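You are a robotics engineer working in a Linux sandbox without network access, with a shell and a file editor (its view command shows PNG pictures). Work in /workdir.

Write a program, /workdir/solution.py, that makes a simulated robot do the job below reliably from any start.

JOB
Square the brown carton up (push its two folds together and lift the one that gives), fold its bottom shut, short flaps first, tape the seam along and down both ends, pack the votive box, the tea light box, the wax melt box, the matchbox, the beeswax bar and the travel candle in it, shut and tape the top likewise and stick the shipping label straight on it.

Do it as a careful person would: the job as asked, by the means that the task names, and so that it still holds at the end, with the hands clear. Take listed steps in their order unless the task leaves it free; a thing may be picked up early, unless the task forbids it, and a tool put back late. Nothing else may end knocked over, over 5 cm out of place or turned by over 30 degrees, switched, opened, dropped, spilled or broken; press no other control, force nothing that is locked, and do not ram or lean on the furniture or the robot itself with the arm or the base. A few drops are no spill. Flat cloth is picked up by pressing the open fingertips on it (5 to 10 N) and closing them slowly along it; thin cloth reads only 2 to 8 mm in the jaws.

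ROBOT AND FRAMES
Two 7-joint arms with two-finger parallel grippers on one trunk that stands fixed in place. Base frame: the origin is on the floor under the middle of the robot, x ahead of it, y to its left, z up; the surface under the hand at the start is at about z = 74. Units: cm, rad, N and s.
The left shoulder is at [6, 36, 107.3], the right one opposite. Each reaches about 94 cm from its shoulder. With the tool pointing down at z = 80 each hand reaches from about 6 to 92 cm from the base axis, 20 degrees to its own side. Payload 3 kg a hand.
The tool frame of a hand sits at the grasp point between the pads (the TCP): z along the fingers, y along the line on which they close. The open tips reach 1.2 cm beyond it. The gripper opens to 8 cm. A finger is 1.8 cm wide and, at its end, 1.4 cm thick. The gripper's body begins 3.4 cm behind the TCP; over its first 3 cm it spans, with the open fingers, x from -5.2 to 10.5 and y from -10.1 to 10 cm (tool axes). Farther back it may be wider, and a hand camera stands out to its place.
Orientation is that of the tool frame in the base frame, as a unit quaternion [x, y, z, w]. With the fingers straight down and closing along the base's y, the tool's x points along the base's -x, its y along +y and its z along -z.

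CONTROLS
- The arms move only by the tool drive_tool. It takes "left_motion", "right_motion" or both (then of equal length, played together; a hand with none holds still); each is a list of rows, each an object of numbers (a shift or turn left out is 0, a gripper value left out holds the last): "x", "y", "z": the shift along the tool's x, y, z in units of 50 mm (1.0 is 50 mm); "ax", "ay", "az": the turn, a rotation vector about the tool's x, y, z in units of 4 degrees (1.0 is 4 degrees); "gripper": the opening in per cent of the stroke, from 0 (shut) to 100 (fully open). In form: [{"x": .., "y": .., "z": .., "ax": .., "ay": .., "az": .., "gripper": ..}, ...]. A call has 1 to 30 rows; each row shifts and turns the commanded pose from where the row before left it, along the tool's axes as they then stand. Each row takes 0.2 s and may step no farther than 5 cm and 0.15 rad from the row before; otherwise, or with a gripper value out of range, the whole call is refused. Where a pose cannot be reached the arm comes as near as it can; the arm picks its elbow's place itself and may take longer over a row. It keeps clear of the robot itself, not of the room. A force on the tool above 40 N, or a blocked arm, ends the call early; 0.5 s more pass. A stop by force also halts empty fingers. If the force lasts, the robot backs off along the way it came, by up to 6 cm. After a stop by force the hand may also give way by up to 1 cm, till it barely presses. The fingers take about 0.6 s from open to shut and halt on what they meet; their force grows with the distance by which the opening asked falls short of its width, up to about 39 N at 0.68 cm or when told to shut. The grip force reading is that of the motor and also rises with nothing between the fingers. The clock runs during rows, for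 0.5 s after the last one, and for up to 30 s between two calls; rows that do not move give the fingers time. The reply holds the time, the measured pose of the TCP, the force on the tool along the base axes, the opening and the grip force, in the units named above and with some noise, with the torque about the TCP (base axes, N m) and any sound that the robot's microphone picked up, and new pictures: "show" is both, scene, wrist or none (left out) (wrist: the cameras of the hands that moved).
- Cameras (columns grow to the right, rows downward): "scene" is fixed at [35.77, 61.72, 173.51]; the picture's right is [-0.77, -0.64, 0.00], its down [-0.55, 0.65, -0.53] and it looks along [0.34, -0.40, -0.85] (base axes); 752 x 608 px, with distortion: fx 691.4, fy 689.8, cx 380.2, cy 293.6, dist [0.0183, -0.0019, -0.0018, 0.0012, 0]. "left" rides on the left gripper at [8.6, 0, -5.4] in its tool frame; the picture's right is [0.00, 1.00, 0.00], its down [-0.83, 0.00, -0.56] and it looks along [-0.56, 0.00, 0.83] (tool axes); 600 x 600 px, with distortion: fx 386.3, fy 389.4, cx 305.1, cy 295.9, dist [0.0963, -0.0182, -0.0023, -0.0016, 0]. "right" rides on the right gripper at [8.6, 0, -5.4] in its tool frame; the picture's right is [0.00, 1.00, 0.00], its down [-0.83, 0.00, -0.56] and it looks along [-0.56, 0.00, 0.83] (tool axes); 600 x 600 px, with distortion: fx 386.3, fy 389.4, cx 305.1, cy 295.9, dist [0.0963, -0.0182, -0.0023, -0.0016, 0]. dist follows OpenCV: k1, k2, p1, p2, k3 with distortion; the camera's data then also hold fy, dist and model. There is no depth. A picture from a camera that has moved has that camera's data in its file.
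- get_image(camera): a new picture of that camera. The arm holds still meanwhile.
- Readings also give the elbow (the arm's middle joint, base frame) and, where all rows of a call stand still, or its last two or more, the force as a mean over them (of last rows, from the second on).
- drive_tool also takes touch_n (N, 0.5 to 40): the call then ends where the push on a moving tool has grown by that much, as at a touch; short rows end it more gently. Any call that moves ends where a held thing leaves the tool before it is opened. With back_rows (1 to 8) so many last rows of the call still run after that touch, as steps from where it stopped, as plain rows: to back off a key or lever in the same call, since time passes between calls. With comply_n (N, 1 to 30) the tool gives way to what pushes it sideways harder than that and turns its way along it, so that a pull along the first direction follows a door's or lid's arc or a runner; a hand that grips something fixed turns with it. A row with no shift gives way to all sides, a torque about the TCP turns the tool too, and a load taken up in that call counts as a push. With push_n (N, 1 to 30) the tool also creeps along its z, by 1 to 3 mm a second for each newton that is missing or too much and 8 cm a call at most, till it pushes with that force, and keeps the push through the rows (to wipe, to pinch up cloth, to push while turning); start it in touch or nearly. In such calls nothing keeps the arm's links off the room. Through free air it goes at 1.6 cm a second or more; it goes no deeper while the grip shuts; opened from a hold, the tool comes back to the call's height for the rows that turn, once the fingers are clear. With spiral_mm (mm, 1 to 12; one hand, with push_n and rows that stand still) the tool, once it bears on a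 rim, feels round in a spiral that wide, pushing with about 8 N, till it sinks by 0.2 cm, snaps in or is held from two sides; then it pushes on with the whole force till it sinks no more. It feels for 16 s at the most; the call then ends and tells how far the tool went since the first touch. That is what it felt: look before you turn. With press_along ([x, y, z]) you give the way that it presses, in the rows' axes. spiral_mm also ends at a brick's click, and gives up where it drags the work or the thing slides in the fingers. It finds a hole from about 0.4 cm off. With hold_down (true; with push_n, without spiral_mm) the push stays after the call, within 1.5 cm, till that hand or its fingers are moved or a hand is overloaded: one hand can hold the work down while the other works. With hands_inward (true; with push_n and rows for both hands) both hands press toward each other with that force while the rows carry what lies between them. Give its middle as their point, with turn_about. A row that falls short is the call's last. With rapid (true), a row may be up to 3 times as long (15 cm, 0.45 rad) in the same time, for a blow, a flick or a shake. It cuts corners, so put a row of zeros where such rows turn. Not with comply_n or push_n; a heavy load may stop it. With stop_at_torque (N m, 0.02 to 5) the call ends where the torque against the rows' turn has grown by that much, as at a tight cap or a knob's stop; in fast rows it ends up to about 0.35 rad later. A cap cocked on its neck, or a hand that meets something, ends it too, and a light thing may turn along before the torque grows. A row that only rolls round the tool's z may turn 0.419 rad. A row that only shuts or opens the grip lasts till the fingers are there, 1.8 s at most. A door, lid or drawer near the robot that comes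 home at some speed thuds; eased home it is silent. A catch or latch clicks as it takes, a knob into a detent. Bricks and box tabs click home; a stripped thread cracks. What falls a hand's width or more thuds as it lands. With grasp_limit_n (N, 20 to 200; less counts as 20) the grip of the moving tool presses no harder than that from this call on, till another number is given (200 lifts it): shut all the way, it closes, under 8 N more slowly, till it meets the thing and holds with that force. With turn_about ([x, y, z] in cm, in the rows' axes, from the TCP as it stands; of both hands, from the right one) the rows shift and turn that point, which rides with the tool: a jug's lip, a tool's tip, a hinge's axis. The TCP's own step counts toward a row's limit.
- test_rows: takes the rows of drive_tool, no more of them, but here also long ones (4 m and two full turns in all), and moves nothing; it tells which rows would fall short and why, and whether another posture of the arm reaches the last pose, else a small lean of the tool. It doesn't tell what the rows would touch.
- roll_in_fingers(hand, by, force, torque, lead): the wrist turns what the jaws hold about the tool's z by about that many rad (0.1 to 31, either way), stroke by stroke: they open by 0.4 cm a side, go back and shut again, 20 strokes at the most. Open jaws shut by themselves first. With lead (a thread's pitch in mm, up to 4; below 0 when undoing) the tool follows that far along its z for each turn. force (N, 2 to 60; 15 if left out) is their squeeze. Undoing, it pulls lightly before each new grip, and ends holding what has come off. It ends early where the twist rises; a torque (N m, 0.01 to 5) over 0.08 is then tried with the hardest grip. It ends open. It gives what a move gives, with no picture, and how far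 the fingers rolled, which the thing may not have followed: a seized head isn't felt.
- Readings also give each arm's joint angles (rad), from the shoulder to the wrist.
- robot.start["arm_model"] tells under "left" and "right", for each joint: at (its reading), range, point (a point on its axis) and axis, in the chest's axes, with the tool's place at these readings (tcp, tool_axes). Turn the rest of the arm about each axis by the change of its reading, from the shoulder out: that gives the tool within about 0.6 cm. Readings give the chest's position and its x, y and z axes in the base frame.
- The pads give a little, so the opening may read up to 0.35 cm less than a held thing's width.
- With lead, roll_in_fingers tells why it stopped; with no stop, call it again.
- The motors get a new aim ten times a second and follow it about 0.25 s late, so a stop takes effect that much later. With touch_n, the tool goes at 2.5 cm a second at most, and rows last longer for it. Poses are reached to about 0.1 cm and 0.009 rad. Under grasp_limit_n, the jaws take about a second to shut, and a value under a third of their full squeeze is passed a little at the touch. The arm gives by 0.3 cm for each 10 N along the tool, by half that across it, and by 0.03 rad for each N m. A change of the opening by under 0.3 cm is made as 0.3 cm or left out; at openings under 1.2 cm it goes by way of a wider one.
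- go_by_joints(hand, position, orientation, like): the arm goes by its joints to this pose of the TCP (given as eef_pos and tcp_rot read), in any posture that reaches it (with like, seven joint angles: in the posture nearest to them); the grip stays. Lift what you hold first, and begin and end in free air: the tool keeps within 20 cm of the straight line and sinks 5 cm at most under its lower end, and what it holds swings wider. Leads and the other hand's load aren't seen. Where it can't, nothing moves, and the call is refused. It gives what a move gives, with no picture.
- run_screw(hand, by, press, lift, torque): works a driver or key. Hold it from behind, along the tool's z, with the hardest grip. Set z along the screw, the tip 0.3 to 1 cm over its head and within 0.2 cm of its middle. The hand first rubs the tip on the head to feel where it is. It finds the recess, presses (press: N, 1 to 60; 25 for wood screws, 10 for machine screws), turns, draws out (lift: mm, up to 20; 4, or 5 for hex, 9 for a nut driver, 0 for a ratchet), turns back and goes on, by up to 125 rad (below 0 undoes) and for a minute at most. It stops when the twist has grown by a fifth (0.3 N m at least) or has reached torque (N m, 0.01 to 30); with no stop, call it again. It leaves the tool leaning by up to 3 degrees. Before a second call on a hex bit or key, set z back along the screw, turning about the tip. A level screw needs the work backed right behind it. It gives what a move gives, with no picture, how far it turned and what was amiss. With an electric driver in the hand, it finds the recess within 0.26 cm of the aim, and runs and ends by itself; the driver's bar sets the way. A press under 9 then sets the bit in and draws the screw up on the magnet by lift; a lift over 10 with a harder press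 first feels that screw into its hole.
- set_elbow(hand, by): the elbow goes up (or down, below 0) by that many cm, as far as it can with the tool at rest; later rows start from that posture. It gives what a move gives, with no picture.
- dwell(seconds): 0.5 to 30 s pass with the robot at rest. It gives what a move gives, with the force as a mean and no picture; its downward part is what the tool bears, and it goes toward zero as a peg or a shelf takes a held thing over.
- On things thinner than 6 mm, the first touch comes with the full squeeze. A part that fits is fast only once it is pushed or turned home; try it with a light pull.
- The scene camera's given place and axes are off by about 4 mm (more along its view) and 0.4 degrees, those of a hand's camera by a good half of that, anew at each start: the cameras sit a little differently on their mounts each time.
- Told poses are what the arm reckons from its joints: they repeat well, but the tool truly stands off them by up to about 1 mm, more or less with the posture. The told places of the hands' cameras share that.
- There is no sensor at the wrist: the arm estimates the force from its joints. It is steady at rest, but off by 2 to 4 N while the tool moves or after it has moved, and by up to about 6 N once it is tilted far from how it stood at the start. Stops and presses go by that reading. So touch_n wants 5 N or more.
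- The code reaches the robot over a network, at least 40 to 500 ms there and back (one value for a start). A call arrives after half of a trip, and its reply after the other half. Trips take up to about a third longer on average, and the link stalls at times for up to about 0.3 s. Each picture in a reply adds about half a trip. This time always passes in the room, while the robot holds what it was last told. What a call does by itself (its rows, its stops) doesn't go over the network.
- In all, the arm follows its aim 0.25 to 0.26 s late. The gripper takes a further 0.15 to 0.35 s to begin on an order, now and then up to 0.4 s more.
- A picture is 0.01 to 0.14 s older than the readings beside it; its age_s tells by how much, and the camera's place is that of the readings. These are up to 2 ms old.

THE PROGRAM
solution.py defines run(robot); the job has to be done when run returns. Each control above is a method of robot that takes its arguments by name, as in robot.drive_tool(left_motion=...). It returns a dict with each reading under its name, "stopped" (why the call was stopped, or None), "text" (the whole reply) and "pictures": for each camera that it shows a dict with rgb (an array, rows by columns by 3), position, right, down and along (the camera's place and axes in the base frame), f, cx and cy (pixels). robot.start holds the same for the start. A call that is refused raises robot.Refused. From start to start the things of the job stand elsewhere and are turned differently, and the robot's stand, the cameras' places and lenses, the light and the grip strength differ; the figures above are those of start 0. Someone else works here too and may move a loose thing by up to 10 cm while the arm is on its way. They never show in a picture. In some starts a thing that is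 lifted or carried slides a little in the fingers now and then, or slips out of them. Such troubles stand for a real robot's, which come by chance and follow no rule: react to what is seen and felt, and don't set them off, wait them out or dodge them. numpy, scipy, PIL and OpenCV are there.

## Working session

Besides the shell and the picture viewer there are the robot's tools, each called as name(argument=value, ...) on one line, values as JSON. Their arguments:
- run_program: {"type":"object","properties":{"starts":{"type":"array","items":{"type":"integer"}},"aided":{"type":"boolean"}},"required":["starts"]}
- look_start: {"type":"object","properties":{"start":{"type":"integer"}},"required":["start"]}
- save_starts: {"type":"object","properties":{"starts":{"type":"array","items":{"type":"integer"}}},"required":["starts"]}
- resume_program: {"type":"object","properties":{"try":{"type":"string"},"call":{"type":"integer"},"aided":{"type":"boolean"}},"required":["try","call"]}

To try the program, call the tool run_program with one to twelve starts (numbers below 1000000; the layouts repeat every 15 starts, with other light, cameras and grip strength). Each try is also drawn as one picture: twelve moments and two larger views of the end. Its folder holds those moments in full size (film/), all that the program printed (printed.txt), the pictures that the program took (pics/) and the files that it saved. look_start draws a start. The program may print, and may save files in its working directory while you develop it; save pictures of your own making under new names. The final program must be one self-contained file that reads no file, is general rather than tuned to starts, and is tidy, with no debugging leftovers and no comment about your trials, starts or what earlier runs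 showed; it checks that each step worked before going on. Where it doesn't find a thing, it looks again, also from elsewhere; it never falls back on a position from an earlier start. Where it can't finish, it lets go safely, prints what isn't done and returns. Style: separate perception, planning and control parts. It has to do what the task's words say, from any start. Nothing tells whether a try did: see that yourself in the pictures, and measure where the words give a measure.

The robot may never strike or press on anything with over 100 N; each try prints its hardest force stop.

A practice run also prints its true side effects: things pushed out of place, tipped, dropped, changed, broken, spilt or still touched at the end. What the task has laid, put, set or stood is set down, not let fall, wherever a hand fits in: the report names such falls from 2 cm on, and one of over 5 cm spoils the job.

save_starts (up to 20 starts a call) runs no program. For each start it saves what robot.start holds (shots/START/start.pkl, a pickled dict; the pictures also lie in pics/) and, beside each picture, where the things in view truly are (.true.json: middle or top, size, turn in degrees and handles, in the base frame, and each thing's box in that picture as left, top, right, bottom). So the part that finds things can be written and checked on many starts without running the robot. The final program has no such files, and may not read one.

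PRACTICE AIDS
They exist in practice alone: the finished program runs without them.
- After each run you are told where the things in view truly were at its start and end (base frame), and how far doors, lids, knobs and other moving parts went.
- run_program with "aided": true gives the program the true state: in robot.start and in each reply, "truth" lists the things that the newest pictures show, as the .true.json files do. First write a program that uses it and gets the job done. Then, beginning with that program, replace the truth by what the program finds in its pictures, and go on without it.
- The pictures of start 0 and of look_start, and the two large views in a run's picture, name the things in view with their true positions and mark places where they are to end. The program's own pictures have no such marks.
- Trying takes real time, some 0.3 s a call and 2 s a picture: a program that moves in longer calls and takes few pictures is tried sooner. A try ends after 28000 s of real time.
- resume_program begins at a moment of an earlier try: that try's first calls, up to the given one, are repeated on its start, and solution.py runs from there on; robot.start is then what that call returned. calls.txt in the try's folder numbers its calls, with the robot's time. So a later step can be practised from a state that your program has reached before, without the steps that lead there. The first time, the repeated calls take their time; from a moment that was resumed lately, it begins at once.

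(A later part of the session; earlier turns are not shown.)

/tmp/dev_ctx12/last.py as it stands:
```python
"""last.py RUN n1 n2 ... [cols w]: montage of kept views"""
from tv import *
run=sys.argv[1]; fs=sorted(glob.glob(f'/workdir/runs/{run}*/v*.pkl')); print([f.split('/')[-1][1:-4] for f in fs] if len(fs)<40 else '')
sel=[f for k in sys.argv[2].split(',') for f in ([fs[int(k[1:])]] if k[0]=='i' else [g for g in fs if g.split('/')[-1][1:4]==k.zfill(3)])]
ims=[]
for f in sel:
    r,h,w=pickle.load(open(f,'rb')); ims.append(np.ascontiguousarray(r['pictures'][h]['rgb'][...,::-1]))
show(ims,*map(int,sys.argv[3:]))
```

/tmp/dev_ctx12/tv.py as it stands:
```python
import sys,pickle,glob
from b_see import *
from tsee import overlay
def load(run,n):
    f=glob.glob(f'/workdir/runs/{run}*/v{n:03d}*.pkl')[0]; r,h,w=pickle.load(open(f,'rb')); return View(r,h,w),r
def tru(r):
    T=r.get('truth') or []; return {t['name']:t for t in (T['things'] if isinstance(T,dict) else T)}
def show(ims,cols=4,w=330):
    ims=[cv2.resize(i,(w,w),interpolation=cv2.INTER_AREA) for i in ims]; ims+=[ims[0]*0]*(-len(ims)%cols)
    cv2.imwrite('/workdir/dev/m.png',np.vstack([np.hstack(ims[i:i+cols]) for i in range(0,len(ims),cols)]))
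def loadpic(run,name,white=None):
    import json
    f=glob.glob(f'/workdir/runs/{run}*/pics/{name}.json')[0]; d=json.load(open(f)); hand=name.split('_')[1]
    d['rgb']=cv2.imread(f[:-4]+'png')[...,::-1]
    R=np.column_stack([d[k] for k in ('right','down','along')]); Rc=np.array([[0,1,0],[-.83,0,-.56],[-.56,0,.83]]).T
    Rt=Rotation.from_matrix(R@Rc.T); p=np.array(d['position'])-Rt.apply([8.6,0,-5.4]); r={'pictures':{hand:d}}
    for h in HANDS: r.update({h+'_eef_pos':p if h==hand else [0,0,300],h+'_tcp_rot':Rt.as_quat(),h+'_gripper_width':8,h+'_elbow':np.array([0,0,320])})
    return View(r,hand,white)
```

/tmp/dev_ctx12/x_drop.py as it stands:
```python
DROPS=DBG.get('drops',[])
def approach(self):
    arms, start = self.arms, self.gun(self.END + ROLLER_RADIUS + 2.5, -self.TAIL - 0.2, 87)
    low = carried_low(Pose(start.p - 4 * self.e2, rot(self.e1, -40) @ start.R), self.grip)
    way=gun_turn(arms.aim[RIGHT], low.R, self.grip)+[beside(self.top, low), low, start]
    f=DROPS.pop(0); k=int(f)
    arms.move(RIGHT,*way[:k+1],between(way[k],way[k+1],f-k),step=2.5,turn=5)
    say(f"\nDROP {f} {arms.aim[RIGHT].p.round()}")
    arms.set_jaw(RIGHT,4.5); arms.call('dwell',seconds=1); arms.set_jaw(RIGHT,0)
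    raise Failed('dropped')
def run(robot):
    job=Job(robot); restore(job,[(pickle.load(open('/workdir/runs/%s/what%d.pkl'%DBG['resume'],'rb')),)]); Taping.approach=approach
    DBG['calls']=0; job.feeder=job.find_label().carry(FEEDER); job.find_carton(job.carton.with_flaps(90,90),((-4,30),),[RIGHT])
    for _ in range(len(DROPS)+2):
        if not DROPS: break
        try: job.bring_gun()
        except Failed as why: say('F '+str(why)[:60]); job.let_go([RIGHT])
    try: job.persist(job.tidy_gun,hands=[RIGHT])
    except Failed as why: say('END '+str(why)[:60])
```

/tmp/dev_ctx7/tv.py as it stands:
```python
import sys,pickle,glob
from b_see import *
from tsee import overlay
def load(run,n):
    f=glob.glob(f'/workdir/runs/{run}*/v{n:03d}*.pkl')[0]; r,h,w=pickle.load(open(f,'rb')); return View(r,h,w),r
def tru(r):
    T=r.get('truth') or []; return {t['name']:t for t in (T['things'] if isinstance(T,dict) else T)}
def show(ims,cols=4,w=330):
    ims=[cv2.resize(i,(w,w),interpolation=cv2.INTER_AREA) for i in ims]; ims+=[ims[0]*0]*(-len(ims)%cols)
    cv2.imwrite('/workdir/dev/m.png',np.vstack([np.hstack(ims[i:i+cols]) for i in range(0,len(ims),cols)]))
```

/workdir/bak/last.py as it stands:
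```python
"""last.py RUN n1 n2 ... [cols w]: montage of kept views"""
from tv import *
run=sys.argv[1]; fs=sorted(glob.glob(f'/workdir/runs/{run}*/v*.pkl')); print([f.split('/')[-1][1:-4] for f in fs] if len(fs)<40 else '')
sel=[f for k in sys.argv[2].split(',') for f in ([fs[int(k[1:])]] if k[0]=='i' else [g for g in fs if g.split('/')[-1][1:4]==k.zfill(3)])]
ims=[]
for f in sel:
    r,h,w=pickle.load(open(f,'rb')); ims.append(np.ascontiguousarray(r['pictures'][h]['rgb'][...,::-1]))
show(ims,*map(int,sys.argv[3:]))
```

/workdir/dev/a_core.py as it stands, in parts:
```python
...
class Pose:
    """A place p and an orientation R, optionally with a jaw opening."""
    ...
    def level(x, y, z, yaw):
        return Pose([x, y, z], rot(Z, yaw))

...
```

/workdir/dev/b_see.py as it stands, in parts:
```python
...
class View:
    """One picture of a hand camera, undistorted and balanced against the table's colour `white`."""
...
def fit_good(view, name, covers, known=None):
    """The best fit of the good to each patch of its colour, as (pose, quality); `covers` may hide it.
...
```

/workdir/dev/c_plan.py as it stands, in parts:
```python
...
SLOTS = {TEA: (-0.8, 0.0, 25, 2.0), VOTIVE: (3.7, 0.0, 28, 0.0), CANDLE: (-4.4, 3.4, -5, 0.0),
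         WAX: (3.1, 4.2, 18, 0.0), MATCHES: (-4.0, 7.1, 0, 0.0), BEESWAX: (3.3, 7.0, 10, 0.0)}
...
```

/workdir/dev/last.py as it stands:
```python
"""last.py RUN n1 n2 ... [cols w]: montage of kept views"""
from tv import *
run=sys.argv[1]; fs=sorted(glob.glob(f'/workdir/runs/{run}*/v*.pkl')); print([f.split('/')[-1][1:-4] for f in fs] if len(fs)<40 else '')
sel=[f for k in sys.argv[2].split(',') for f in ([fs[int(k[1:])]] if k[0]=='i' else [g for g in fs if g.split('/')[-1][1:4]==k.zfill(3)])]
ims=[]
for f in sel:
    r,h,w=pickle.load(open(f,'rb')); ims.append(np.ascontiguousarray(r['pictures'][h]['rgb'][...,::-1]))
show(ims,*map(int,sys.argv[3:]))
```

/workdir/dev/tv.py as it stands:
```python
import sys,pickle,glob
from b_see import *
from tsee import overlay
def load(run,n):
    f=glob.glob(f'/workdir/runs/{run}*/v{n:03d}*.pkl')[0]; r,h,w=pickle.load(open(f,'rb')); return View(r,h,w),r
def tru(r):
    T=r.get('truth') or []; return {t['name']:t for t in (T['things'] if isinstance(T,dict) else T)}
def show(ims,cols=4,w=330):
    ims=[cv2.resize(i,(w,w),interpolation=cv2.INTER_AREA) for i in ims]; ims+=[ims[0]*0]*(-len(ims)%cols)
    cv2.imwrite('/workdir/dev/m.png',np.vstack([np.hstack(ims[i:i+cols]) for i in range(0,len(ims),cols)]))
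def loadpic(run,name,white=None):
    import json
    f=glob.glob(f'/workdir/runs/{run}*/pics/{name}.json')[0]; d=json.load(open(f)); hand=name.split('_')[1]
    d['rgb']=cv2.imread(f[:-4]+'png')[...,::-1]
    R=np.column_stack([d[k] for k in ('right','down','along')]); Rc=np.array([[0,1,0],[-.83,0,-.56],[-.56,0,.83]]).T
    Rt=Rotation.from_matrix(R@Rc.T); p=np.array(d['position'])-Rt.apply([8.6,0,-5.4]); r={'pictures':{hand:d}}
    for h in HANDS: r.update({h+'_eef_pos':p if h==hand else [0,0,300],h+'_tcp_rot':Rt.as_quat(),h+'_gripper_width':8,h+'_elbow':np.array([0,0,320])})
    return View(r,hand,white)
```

View /workdir/dev/m.png

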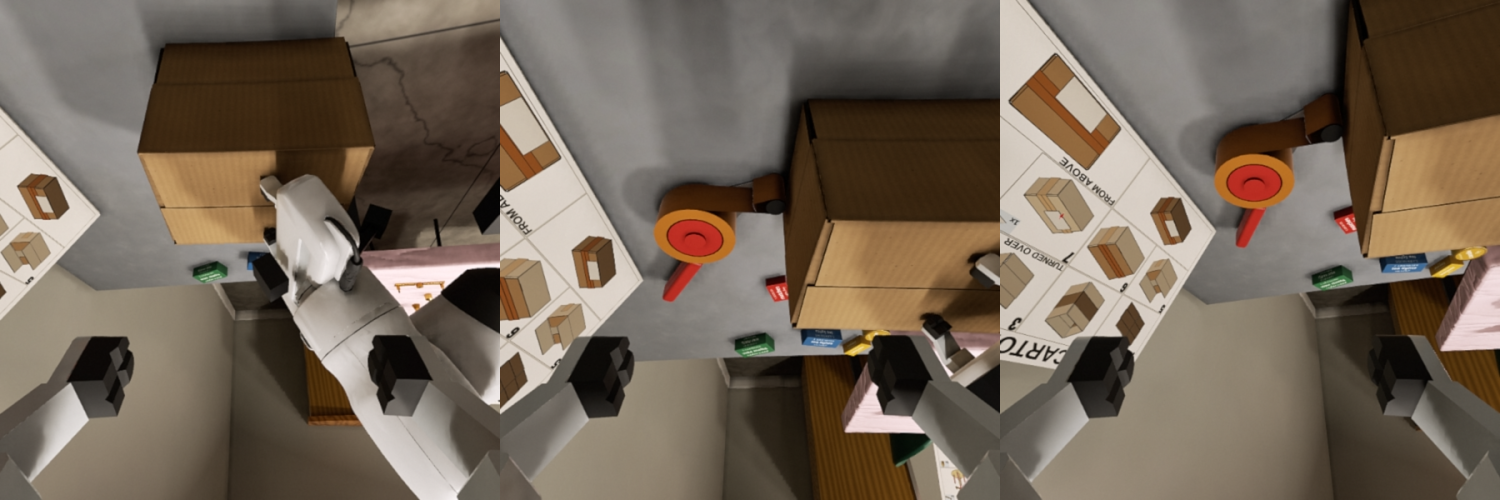

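```bash
cd /workdir/runs; tr '\n' ' ' < 098_start87/log.txt | sed -E 's/.*\[135\] shut/SHUT/' | cut -c1-2300; echo; echo; tr '\n' ' ' < 098_start84/log.txt | sed -E 's/.*\[104\] shut/SHUT/' | cut -c1-700; cat ../dev/dbg2.py | head -120
```

```text
SHUT: C139 63,8,-1 s80; ~C154 63,8,-5 s87; C@175 q1.00 64.0,7.8,-5,88,85,91,90,86 e0.6,0.4,1 th88 ; 12.5,-5.2T0.2F-3 12.2,-5.2T0.0F-4 12.1,-5.2T-0.3F-4 |touch; 11.7,-5.0T-1.0F-3r 11.6,-4.0T-1.0F-4 10.7,1.9T0.2F-4rr |top; c0.1 10.3,0.9T0.0F-2 10.0,0.6T0.1F-4 9.2,0.3T0.2F-3 5.0,0.2T0.2F2sr -10.2,1.1T-0.2F6rrrrrr |near; -13.7,1.0T0.2F-3 -13.6,-0.6T0.2F-3 -12.8,-0.9T0.1F-3r P-0 P5 -12.8,-5.0T0.2F-1r |cut; -12.7,-5.2T0.4F-4r -12.7,-5.1T0.4F-2 -12.8,-5.2T0.7F-2s gun-0.0; C234 64,8,-7 s88; whole0 tails[1, 1]; C241 64,8,-7 s88; 12.7,-5.2T-0.1F-2 12.4,-5.1T-0.1F-1 12.4,-5.2T-0.6F-2r |touch; 11.8,-4.9T-1.1F-3 11.7,-4.0T-1.0F-4r 10.8,2.0T0.1F-3r |top; c0.1 10.3,0.9T0.0F-3 10.0,0.7T-0.1F-2 9.3,0.4T0.0F-3 4.9,0.3T0.2F1sr -10.0,1.1T-0.3F6rrrrrr |near; -13.6,1.0T0.2F-3 -13.6,-0.6T0.2F-2 -12.6,-0.9T0.1F-2r P1 P2 -12.6,-5.0T0.3F-3r |cut; -12.6,-5.2T0.3F-4r -12.5,-5.2T0.5F-3 -12.6,-5.2T0.5F-2s gun-0.1; C305 64,8,-6 s88; whole0 tails[1, 1]; C313 64,8,-6 s88; slide0.6,1q1.0; 12.7,-5.2T0.1F-4 12.5,-5.1T-0.0F-4 12.3,-5.1T-0.2F-4 12.3,-5.2T-0.6F-3 |touch; 11.7,-4.9T-1.1F-3r 11.7,-4.1T-1.0F-4r 10.8,2.0T0.0F-3r |top; c-0.2 10.3,0.9T-0.0F-2 10.0,0.8T0.1F2 9.3,0.8T0.1F5 4.8,0.8T0.3F6r -10.2,1.1T-0.2F6rrrrr |near; -13.7,1.0T0.1F-3 -13.5,-0.5T0.2F-3 -12.7,-0.9T0.1F-4r P1 P5 -12.7,-5.0T0.2F-2r |cut; -12.6,-5.1T0.5F-2 -12.6,-5.1T0.3F-3 -12.7,-5.1T0.5F-4s gun-0.0; C377 64,8,-6 s88; whole1 tails[1, 1];  [380] put: gun e0.6,-0.3,-0 q0.89;  [382] turn: C386 64,8,-6 s88; C406 64,8,-1 s88;  [406] pack: C410 64,8,-1 s88; C425 64,8,-0 s88; tea0.7; C455 64,8,-0 s88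; !470 set_down<pack_good<pack: stopped in row 11 (left hand): the arm was blocked (forearm on something outside); the commanded pose is now the measured one; vot0.2; tra-0.1; wax-0.0; wax-0.0; mat-0.1; bee-0.1;  [574] shut: C580 64,8,-0 s88; C596 64,8,-0 s88; C@618 q0.99 64.6,8.4,-1,91,83,87,90,92 e0.6,0.4,0 th88 ; !628 approach<start_tape: stopped in row 25 (right hand): the held thing left the tool; the commanded pose is now the measured one;  FAILED@628 stopped in row 25 (right hand): the held thing left the tool; the comm start_tape:2225 approach:1556 move:1240;  L[61.7,7.7,85.9]F[-6,4,25]w8.0 R[73.0,-21.8,92.6]F[0,0,2]w0.0;  FAILED@628 the gun has slipped out of the fingers put_gun_back:2214;  L[61.7,7.7,85.9]F[-6,4,25]w8.0 R[73.0,-2


SHUT: C108 63,8,-0 s79; ~C123 63,8,-4 s87; C144 63,8,-8 s88; 12.8,-5.1T-0.1F-7 12.7,-5.0T-0.5F-5 |touch; 12.4,-4.9T-1.2F-7r 12.3,-4.0T-1.1F-7r 11.4,2.1T-0.1F-7r |top; c0.1 10.4,0.9T-0.0F-7 10.0,0.8T-0.1F-7 9.2,0.7T-0.1F-2r 4.9,0.7T0.1F-1r -10.0,1.0T-0.5F4rrrrrr |near; -13.6,1.1T-0.0F-5 -13.6,-0.4T-0.1F-6 -12.3,-1.0T0.1F-5r P-0 P5 -12.3,-4.9T0.2F-6r |cut; -12.3,-5.2T0.6F-7 -12.3,-5.2T0.3F-7 -12.3,-5.2T0.6F-5s gun-0.0; C200 63,7,-8 s88; whole1 tails[1, 1];  [203] put:  [205] turn: C209 63,7,-7 s88; C229 63,8,-0 s88;  [229] pack: C233 63,8,-0 s88; C248 63,8,-0 s88; tea0.5; C277 63,8,-0 s88; vot0.0; vot0.0; tra-0.1; wax0.1; wax-0.1; mat0.1; mat-0.1; bee-0.0;  [432] shut: C438 63,8,-0 s88; ~C456 
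import os, pickle, sys, traceback
from c_plan import *  #D
DBG = dict(calls=0, shots=[], truth={}, resume=None, until=None, line=[], n=0, abort=False)
def say(s, end='; '):
    with open('log.txt', 'a') as f: f.write(s + end)
def count(control):
    DBG['calls'] += 1
    if DBG['calls'] > 1200: raise SystemExit
def where(): return '<'.join(f'{t.name}' for t in reversed(traceback.extract_stack()[-7:-2]) if t.name not in ('follow','drive','move','shift','press','travel','swing','persist','run','<module>'))
def note(arms, why):
    if 'changed by as much' not in str(why): say(f"!{DBG['calls']} {where()}: {str(why)[:130]}")
def rep(a, tag=''):
    say(tag + ' ' + ' '.join((f"{h[0].upper()}{a.pose(h).p.round(1).tolist()}" if not tag else '') + f"F{a.force(h).round().astype(int).tolist()}w{a.jaw(h):.1f}" for h in HANDS).replace(', ', ','))
def tlog(t, tag):
    a = t.arms; r = t.roller()
    if r[0] > 12.8 and not a.sounds or tag is None: return
    say(f"{r[0]:.1f},{r[2]:.1f}T{a.torque(RIGHT)@t.e2:.1f}F{a.force(RIGHT)[2]:.0f}" + (f"w{a.jaw(RIGHT):.1f}" if abs(a.jaw(RIGHT)-2.2) > 0.1 else '') + ''.join(s[0] for s in a.sounds), end=' ')
def keep(reply, hand, view):
    T = reply.get('truth') or []
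    T = {t['name']: t for t in (T['things'] if isinstance(T, dict) else T)}
    DBG['shots'] = DBG['shots'][-1:] + [T]; DBG['n'] = DBG['calls']
    pickle.dump((dict(reply), hand, view.white), open(f"v{DBG['calls']:03d}{hand[0]}.pkl", 'wb'))
def cmp_flat(name, pose, q):
    t = DBG['shots'][-1].get(name); n = name.split()[-1 if name[0] in 'rs' else 0][:3]
    if pose is None: return say(f"{n}@{DBG['n']} unseen")
    if not t: return say(f"{n} q{q:.2f}") if 0 < q < 0.7 else None
    e = (pose.p - t['centre'])[:2]; a = 0 if name == CANDLE else wrap(pose.yaw - t['yaw'], 90)
    if np.abs(e).max() > 0.45 or abs(a) > 3: say(f"{n} e{e[0]:.1f},{e[1]:.1f},{a:.0f}" + (f" q{q:.2f}" if q else ''))
def cmp_carton(c, q, views):
    T = {}
    for s in DBG['shots'][-len(views):]: T.update(s)
    o = f"C@{DBG['n']} q{q:.2f} " + ','.join(f'{v:.1f}' if i < 2 else f'{v:.0f}' for i, v in enumerate(c.values))
    try:
        t = T['brown carton']; w = [s['now'] for n, s in T.items() if n.endswith(('left wall', 'right wall'))]
        th = w[0] if w else 180 - T['brown carton back wall']['now']
        if isinstance(c, LyingCarton):
            e = c.hinge + 11 * c.across - t['centre']; o += f" e{e[0]:.1f},{e[1]:.1f},{wrap(c.values[2]-t['yaw']-90):.0f},{c.skew-th:.0f}"
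        else:
            e1 = heading(wrap(t['yaw'], 180)); f = np.array(t['centre']); e2 = np.cross(Z, e1)
            n = np.sign((c.rim.p - f) @ e2); e = c.rim.p - (f + n * e2 * (0.2 + 8 * sin(th)) + heading(t['yaw']) * 8 * cos(th))
            o += f" e{e[0]:.1f},{e[1]:.1f},{wrap(c.values[2]-t['yaw'],180):.0f} th{th:.0f} " 
        if np.abs(e[:2]).max() < 0.45 and q > 0.7: o = f"C{DBG['n']} " + (f"{c.values[0]:.0f},{c.values[1]:.0f},{c.values[2]:.0f} s{th:.0f}")
    except Exception: pass
    say(o)
def failed(job):
    e = sys.exc_info()[1]; say(f"\nFAILED@{DBG['calls']} {str(e)[:70]} " + ' '.join([f'{t.name}:{t.lineno}' for t in traceback.extract_tb(e.__traceback__)][1:-1])); rep(job.arms)
    if DBG['abort']: raise SystemExit
def see_packed(job, name):
    t = DBG['shots'][-1].get(name)
    if t and (abs(job.carton.floor.local(t['centre'])[0]) > 0.9 or t['tilt'] > 3 or abs(job.carton.floor.local(t['centre'])[1] - (-3.5 if name == TEA else SLOTS[name][0])) > 0.5): say(f"in {job.carton.floor.local(t['centre']).round(1).tolist()} y{wrap(t['yaw']-job.carton.floor.yaw-90,90):.0f} t{t['tilt']}".replace(', ', ','))
def stage(job, what):
    say(f"\n[{DBG['calls']}] {what.split()[0]}:", end=' ')
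    pickle.dump({k: plain(v) for k, v in job.__dict__.items() if k not in ('arms', 'put_back', 'carton_views')}, open(f"state{DBG['calls']}.pkl", 'wb'))
    DBG.setdefault('stages', []).append(what); pickle.dump(what, open(f"what{DBG['calls']}.pkl", 'wb'))
    return DBG['until'] is not None and DBG['until'] in what
def plain(v):
    if isinstance(v, dict): return {k: plain(x) for k, x in v.items()}
    if isinstance(v, Pose): return ('Pose', v.p, v.R)
    if isinstance(v, LyingCarton): return ('LyingCarton', *v.values)
    if isinstance(v, StandingCarton): return ('StandingCarton', v.upright, *v.values)
    return v
def unplain(v):
    if isinstance(v, dict): return {k: unplain(x) for k, x in v.items()}
    return globals()[v[0]](*v[1:]) if isinstance(v, tuple) else v
def restore(job, steps):
    if not DBG['resume']: return steps
    folder, n = DBG['resume']; DBG['calls'] = n
    job.__dict__.update(unplain(pickle.load(open(f'/workdir/runs/{folder}/state{n}.pkl', 'rb'))))
    what = pickle.load(open(f'/workdir/runs/{folder}/what{n}.pkl', 'rb'))
    return steps[[s[0] for s in steps].index(what):]
```

```bash
cd /workdir/dev; ./rp last.py 098_start77 250,257,272 3 500; ls ../runs/098_start77/v2[3-9]*.pkl | xargs -n1 basename | tr '\n' ' '
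```

```text
v230r.pkl v232l.pkl v233r.pkl v241l.pkl v245r.pkl v248l.pkl v250l.pkl v255l.pkl v257l.pkl v262l.pkl v265l.pkl v270l.pkl v272l.pkl v277l.pkl v280l.pkl v288l.pkl v297l.pkl 
```

View /workdir/dev/m.png

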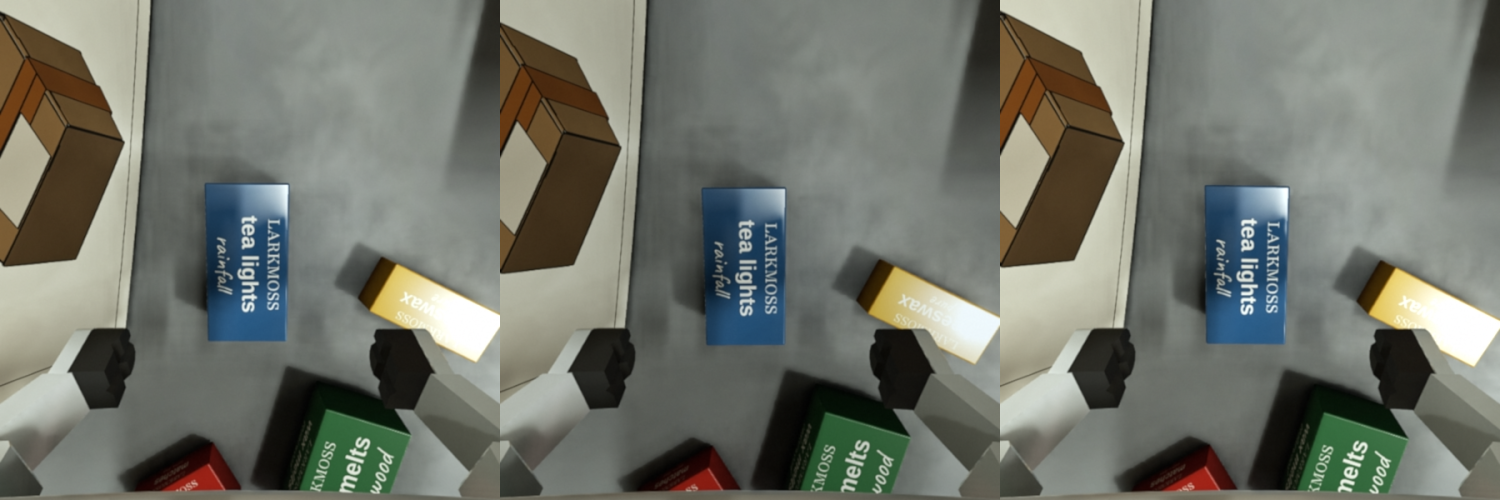

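```bash
cd /workdir/dev; cat > t77.py <<'E'
import pickle,sys
from b_see import *
from c_plan import *
for run,ns in (('098_start77',(250,257,265,272,280)),('098_start83',(270,))):
  for n in ns:
    r,h,w=pickle.load(open(f'/workdir/runs/{run}/v{n:03d}l.pkl','rb')); v=View(r,h,w)
    T=r['truth']; T={t['name']:t for t in (T['things'] if isinstance(T,dict) else T)}
    known={m:Pose.level(*T[m]['centre'][:2],74,T[m]['yaw']) for m in SLOTS if m in T}
    print(run,n,{m[:3]:tuple(np.round(p.p[:2])) for m,p in known.items()} if n in(250,270) else '')
    for m in SLOTS:
        for p,q in fit_good(v,m,[],known.get(m)):
            if q>0.5: print('   ',m,p.p[:2].round(1),round(p.yaw),round(q,2), (p.p-known[m].p)[:2].round(1) if m in known else '')
E
./rp t77.py 2>&1 | sed 's/np.float64//g' | cut -c1-200
```

```text
098_start77 250 {'tea': ((84.0), (34.0)), 'vot': ((72.0), (56.0)), 'tra': ((59.0), (41.0)), 'wax': ((77.0), (46.0)), 'mat': ((86.0), (49.0)), 'bee': ((73.0), (36.0))}
    tea light box [83.6 33.4] 94 0.93 [-0.1 -0.1]
    wax melt box [75.  44.2] -11 0.63 [-2.  -1.8]
098_start77 257 
    tea light box [83.7 33.3] 95 0.93 [-0.  -0.2]
    wax melt box [75.  44.2] -13 0.63 [-2.  -1.8]
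098_start77 265 
    tea light box [83.6 33.3] 95 0.94 [-0.1 -0.2]
    wax melt box [75.  44.2] -13 0.64 [-2.  -1.8]
    matchbox [86.3 48.6] -145 0.52 [-0.  -0.7]
098_start77 272 
    tea light box [83.6 33.3] 94 0.93 [-0.1 -0.2]
    wax melt box [75.  44.1] -11 0.62 [-2.  -1.9]
098_start77 280 
    tea light box [83.6 33.3] 95 0.94 [-0.1 -0.2]
    wax melt box [75.  44.2] -12 0.6 [-2.  -1.8]
098_start83 270 {'tea': ((76.0), (40.0)), 'vot': ((75.0), (28.0)), 'tra': ((62.0), (50.0)), 'wax': ((89.0), (39.0)), 'mat': ((84.0), (28.0)), 'bee': ((73.0), (50.0))}
    tea light box [76.  39.8] 22 0.95 [-0.2 -0. ]
    votive box [75.1 28.2] 56 0.73 [-0.3 -0. ]
    travel candle [61.5 49.9] 48 0.5 [ 0.  -0.1]
    beeswax bar [73.  49.7] 87 0.84 [-0.1 -0.2]
    beeswax bar [60.8 49.6] -22 0.61 [-12.3  -0.3]
```

```bash
cd /workdir/runs; for d in 096* 098*; do tr '\n' ' ' < $d/log.txt | grep -oE '\|top; c[^|]*\|near' | sed -E 's/\|top; //; s/ \|near//; s/T-?[0-9.]+//g; s/w2\.[0-9]//g' | sed "s/^/${d:9} /" ; done | awk '{printf "%s %s %s %s %s %s %s| ", $1,$3,$4,$5,$6,$7,(NR%2==0?"\n":"")}' | cut -c1-200
```

```text
53 10.3,1.0F-2 10.1,0.7F-2 9.3,0.6F4 5.0,0.6F4r -10.0,1.1F7rrrrrr | 53 10.2,0.9F-3 9.9,0.7F-3 9.2,0.7F3 4.9,0.8F2r -10.3,1.1F4rrrrrr 
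| 54 10.3,0.8F-4 9.9,0.5F-1 9.3,0.5F3r 4.9,0.5F6r -10.1,1.1F7rrrrrr | 54 10.2,0.9F-2 10.0,0.7F-4 9.2,0.7F4r 4.9,0.7F6r -10.2,1.0F7rrrrr 
| 55 10.1,0.9F0 10.0,0.8F4 9.2,0.8F7r 4.9,0.8F9r -10.2,1.1F8rrrrrr | 55 10.1,0.9F1 9.8,0.9F6 9.2,0.9F7 4.8,0.9F8r -10.4,1.1F8rrrrr 
| 56 10.3,1.3F5 10.0,1.4F4 9.2,1.4F3r 4.8,1.4F4r -10.3,1.0F5rrrrr | 56 10.3,1.4F6 10.0,1.4F2 9.2,1.4F3 4.8,1.4F2r -10.3,1.0F1rrrrr 
| 57 10.3,1.2F5r 9.9,1.2F5 9.3,1.2F5 4.7,1.2F6r -10.5,1.0F0rrrrrr | 57 10.3,1.3F6r 9.8,1.3F5 9.1,1.3F5 4.7,1.3F6r -10.5,1.0F2rrrrrr 
| 58 10.2,0.9F-3 9.9,0.9F2 9.2,0.9F3r 4.8,0.9F4r -10.5,1.0F3rrrrrr | 58 10.3,1.2F4 10.0,1.2F4 9.2,1.2F4 4.8,1.2F4r -10.3,1.0F5rrrrrr 
| 59 10.3,0.9F-3 10.0,0.9F-3 9.2,0.8F-4 5.0,0.6F-3 -10.2,1.1F4srrrrrrr | 59 10.3,1.0F-3 10.0,0.8F-2 9.2,0.7F-1 4.8,0.7F3r -10.3,1.0F-0rrrrr 
| 59 10.4,0.9F2 10.2,0.9F6 9.3,0.9F6 4.9,0.9F7r -9.9,1.1F10rrrrr | 60 10.3,1.1F3 10.0,1.1F6 9.1,1.1F5r 4.8,1.1F7r -10.4,1.0F5rrrrrr 
| 60 10.2,1.2F6 10.0,1.2F5 9.3,1.2F7 4.9,1.2F6r -10.5,1.0F5rrrrrr | 61 10.3,1.5F-1 10.2,1.4F1 9.5,1.5F5 5.0,1.5F5r -10.0,1.0F6rrrrrr 
| 61 10.3,1.5F-2 10.1,1.4F4 9.4,1.4F3 4.9,1.5F5r -9.8,1.0F7rrrrrr | 62 10.3,1.2F6 10.0,1.2F5 9.2,1.2F6r 4.9,1.2F6r -10.2,1.1F8rrrrrr 
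| 62 10.3,1.4F8 10.0,1.4F5 9.2,1.4F6 5.0,1.4F7r -10.2,1.0F7rrrrrr | 63 10.2,1.1F3r 10.0,1.1F4 9.3,1.1F3r 4.8,1.1F3r -10.3,1.1F3rrrrrr 
| 63 10.4,1.2F3r 10.1,1.2F3 9.4,1.2F4 5.0,1.2F5r -10.1,1.0F6rrrrrr | 64 10.3,1.3F5 10.0,1.3F2 9.3,1.3F2r 4.8,1.3F2r -10.1,1.1F2rrrrrr 
| 77 10.3,1.2F3r 10.0,1.3F0 9.1,1.3F0r 4.9,1.3F-0r -10.1,1.1F3rrrrrr | 77 10.4,1.3F-0r 10.0,1.3F-1 9.2,1.3F1r 4.9,1.3F1r -10.2,1.1F-1rrrrrr 
| 78 10.2,0.9F-6 9.9,0.9F-0 9.1,0.9F2r 4.8,0.9F2r -10.4,1.0F-1rrrrrr | 78 10.2,1.0F-1 10.0,1.0F2 9.3,1.0F3 4.9,1.0F2r -10.3,1.1F3rrrrrr 
| 79 10.3,1.1F10r 10.1,1.1F11 9.3,1.1F12 5.0,1.1F13r -10.1,1.1F11rrrrrr | 79 10.2,1.2F12 10.0,1.2F10 9.3,1.2F13 4.8,1.2F12r -10.2,1.0F15rrrrr 
| 81 10.3,0.9F-4 10.0,0.9F-0 9.2,0.9F-0r 4.9,0.9F2r -10.3,1.0F2rrrrr | 81 10.3,1.0F-3 10.1,1.0F1 9.4,1.0F1 5.1,1.0F0r -10.2,1.1F2rrrrrr 
| 82 10.2,1.1F8 10.0,1.1F10 9.2,1.1F10r 4.8,1.1F10r -10.5,1.0F8rrrrrr | 82 10.4,1.1F8 10.0,1.1F8 9.2,1.1F9 4.9,1.2F11r -10.1,1.0F10rrrrrr 
| 83 10.4,1.6F-5r 10.2,1.6F2 9.4,1.6F2 5.0,1.6F1r -9.9,1.0F1rrrrrr | 83 10.4,1.8F-5r 10.3,1.8F1 9.4,1.7F1 5.1,1.8F-0r -10.2,1.0F2rrrrrr 
| 84 10.4,0.9F-7 10.0,0.8F-7 9.2,0.7F-2r 4.9,0.7F-1r -10.0,1.0F4rrrrrr | 84 10.3,0.9F-4 10.0,0.9F3 9.1,0.9F-0 4.9,0.9F2r -10.2,1.1F4rrrrrr 
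| 85 10.3,1.3F8r 10.0,1.3F6 9.3,1.3F5r 4.9,1.3F7r -10.2,1.1F8rrrrrr | 85 10.4,1.4F8r 10.0,1.4F5 9.2,1.4F5r 4.9,1.4F5r -10.2,1.1F6rrrrrr 
| 86 10.4,1.0F-2 10.2,1.0F3r 9.2,1.0F3r 4.9,0.9F3r -10.1,1.1F2rrrrrr | 86 10.2,1.0F-1r 9.9,1.0F2 9.2,1.0F2 4.8,1.0F2r -10.4,1.1F4rrrrrr 
| 87 10.3,0.9F-2 10.0,0.6F-4 9.2,0.3F-3 5.0,0.2F2sr -10.2,1.1F6rrrrrr | 87 10.3,0.9F-3 10.0,0.7F-2 9.3,0.4F-3 4.9,0.3F1sr -10.0,1.1F6rrrrrr 
| 87 10.3,0.9F-2 10.0,0.8F2 9.3,0.8F5 4.8,0.8F6r -10.2,1.1F6rrrrr | 87 10.2,0.9F-3 9.9,0.6F-2 9.2,0.4F-2 4.8,0.3F4r -10.3,1.1F9rrrrrrr 
| 88 10.5,1.2F4 10.1,1.2F2 9.2,1.2F2r 5.0,1.2F2r -10.1,1.0F3rrrrr | 88 10.3,1.3F3 10.0,1.3F1 9.4,1.3F4 4.9,1.3F2r -10.3,1.0F2rrrrrr 
| 
```

```bash
cd /workdir/runs; for d in 0[6-9]*; do [ -f $d/log.txt ] || continue; tr '\n' ' ' < $d/log.txt | grep -oE '![0-9]+ [a-z_<]+: stopped in row [0-9]+ \(right hand\): the held thing left the tool[^!]{0,330}' | sed -E 's/: stopped in row ([0-9]+).* R\[([0-9.,-]+)\].*/ row\1 R \2/' | grep -v let_go | cut -c1-90 | sed "s/^/$d /" ; done | grep -v '^07[3-6]' | head -50; cat ../dev/x_drop.py
```

```text
066_start18 !170 up_far_wall<lay row2 R 80.3,4.2,105.8
066_start19 !461 shut_and_tape row3 R 70.3,-31.1,87.4
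071_start23 !219 approach<bring_gun row14 R 79.9,-0.7,98.3
089_start16 !423 approach<bring_gun row29 R 72.9,-10.7,92.2
089_start29 !724 approach<bring_gun row10 R 71.5,-26.6,85.3
089_start29 !778 approach<bring_gun row12 R 72.2,-25.0,87.4
091_start38 !530 approach<bring_gun row8 R 79.8,-5.9,93.0
091_start38 !546 tow_gun<bring_gun_back row8 R 69.7,-19.2,79.5
091_start38 !602 tow_gun<bring_gun_back row11 R 68.2,-23.7,79.5
091_start38 !614 tow_gun<bring_gun_back row11 R 63.4,-25.1,79.4
091_start38 !626 tow_gun<bring_gun_back row11 R 58.0,-27.0,79.6
091_start38 !650 carry_gun row24 R 69.9,-27.5,87.1
092_start38 !72 tow_gun<bring_gun_back: stopped in row 21 (right hand): the held thing left the tool; 
092_start38 !84 tow_gun<bring_gun_back: stopped in row 9 (right hand): the held thing left the tool; t
092_start38 !98 return_gun<bring_gun_back row4 R 76.7,-14.9,92.6
094_start38 !128 approach<start_tape row27 R 73.0,-20.1,92.7
094_start38 !186 return_gun<put_gun_back row18 R 74.3,-30.0,87.4
095_start47 !541 return_gun<put_gun_back row5 R 72.6,-20.3,92.1
095_start49 !471 approach<start_tape row16 R 79.9,4.8,97.9
096_start63 !550 return_gun<put_gun_back row8 R 73.3,-28.8,92.4
098_start80 !165 approach<start_tape row13 R 81.0,5.2,105.8
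098_start87 !628 approach<start_tape row25 R 73.0,-21.8,92.6
DROPS=DBG.get('drops',[])
def approach(self):
    arms, start = self.arms, self.gun(*self.START)
    low = carried_low(Pose(start.p - 4 * self.e2, rot(self.e1, -40) @ start.R), self.grip, 1.0)
    arms.move(RIGHT, *gun_turn(arms.aim[RIGHT], low.R, self.grip, 0.3), step=2.5, turn=5)
    way=[arms.aim[RIGHT], beside(self.top, low), low, start]
    f=DROPS.pop(0); k=int(f)
    arms.move(RIGHT,*way[:k+1],between(way[k],way[k+1],f-k),step=2.5,turn=5)
    say(f"\nDROP {f} {arms.aim[RIGHT].p.round()}")
    arms.set_jaw(RIGHT,4.5); arms.call('dwell',seconds=1); arms.set_jaw(RIGHT,0)
    raise Failed('dropped')
def run(robot):
    job=Job(robot); restore(job,[(pickle.load(open('/workdir/runs/%s/what%d.pkl'%DBG['resume'],'rb')),)])
    DBG['calls']=0; real=Taping.approach; Taping.approach=approach
    job.shut()
    for _ in range(len(DROPS)+2):
        if not DROPS: break
        try: job.start_tape()
        except Failed as why: say('F '+str(why)[:60]); job.let_go([RIGHT])
    Taping.approach=real; job.shut=lambda: None
    job.shut_and_tape()
```

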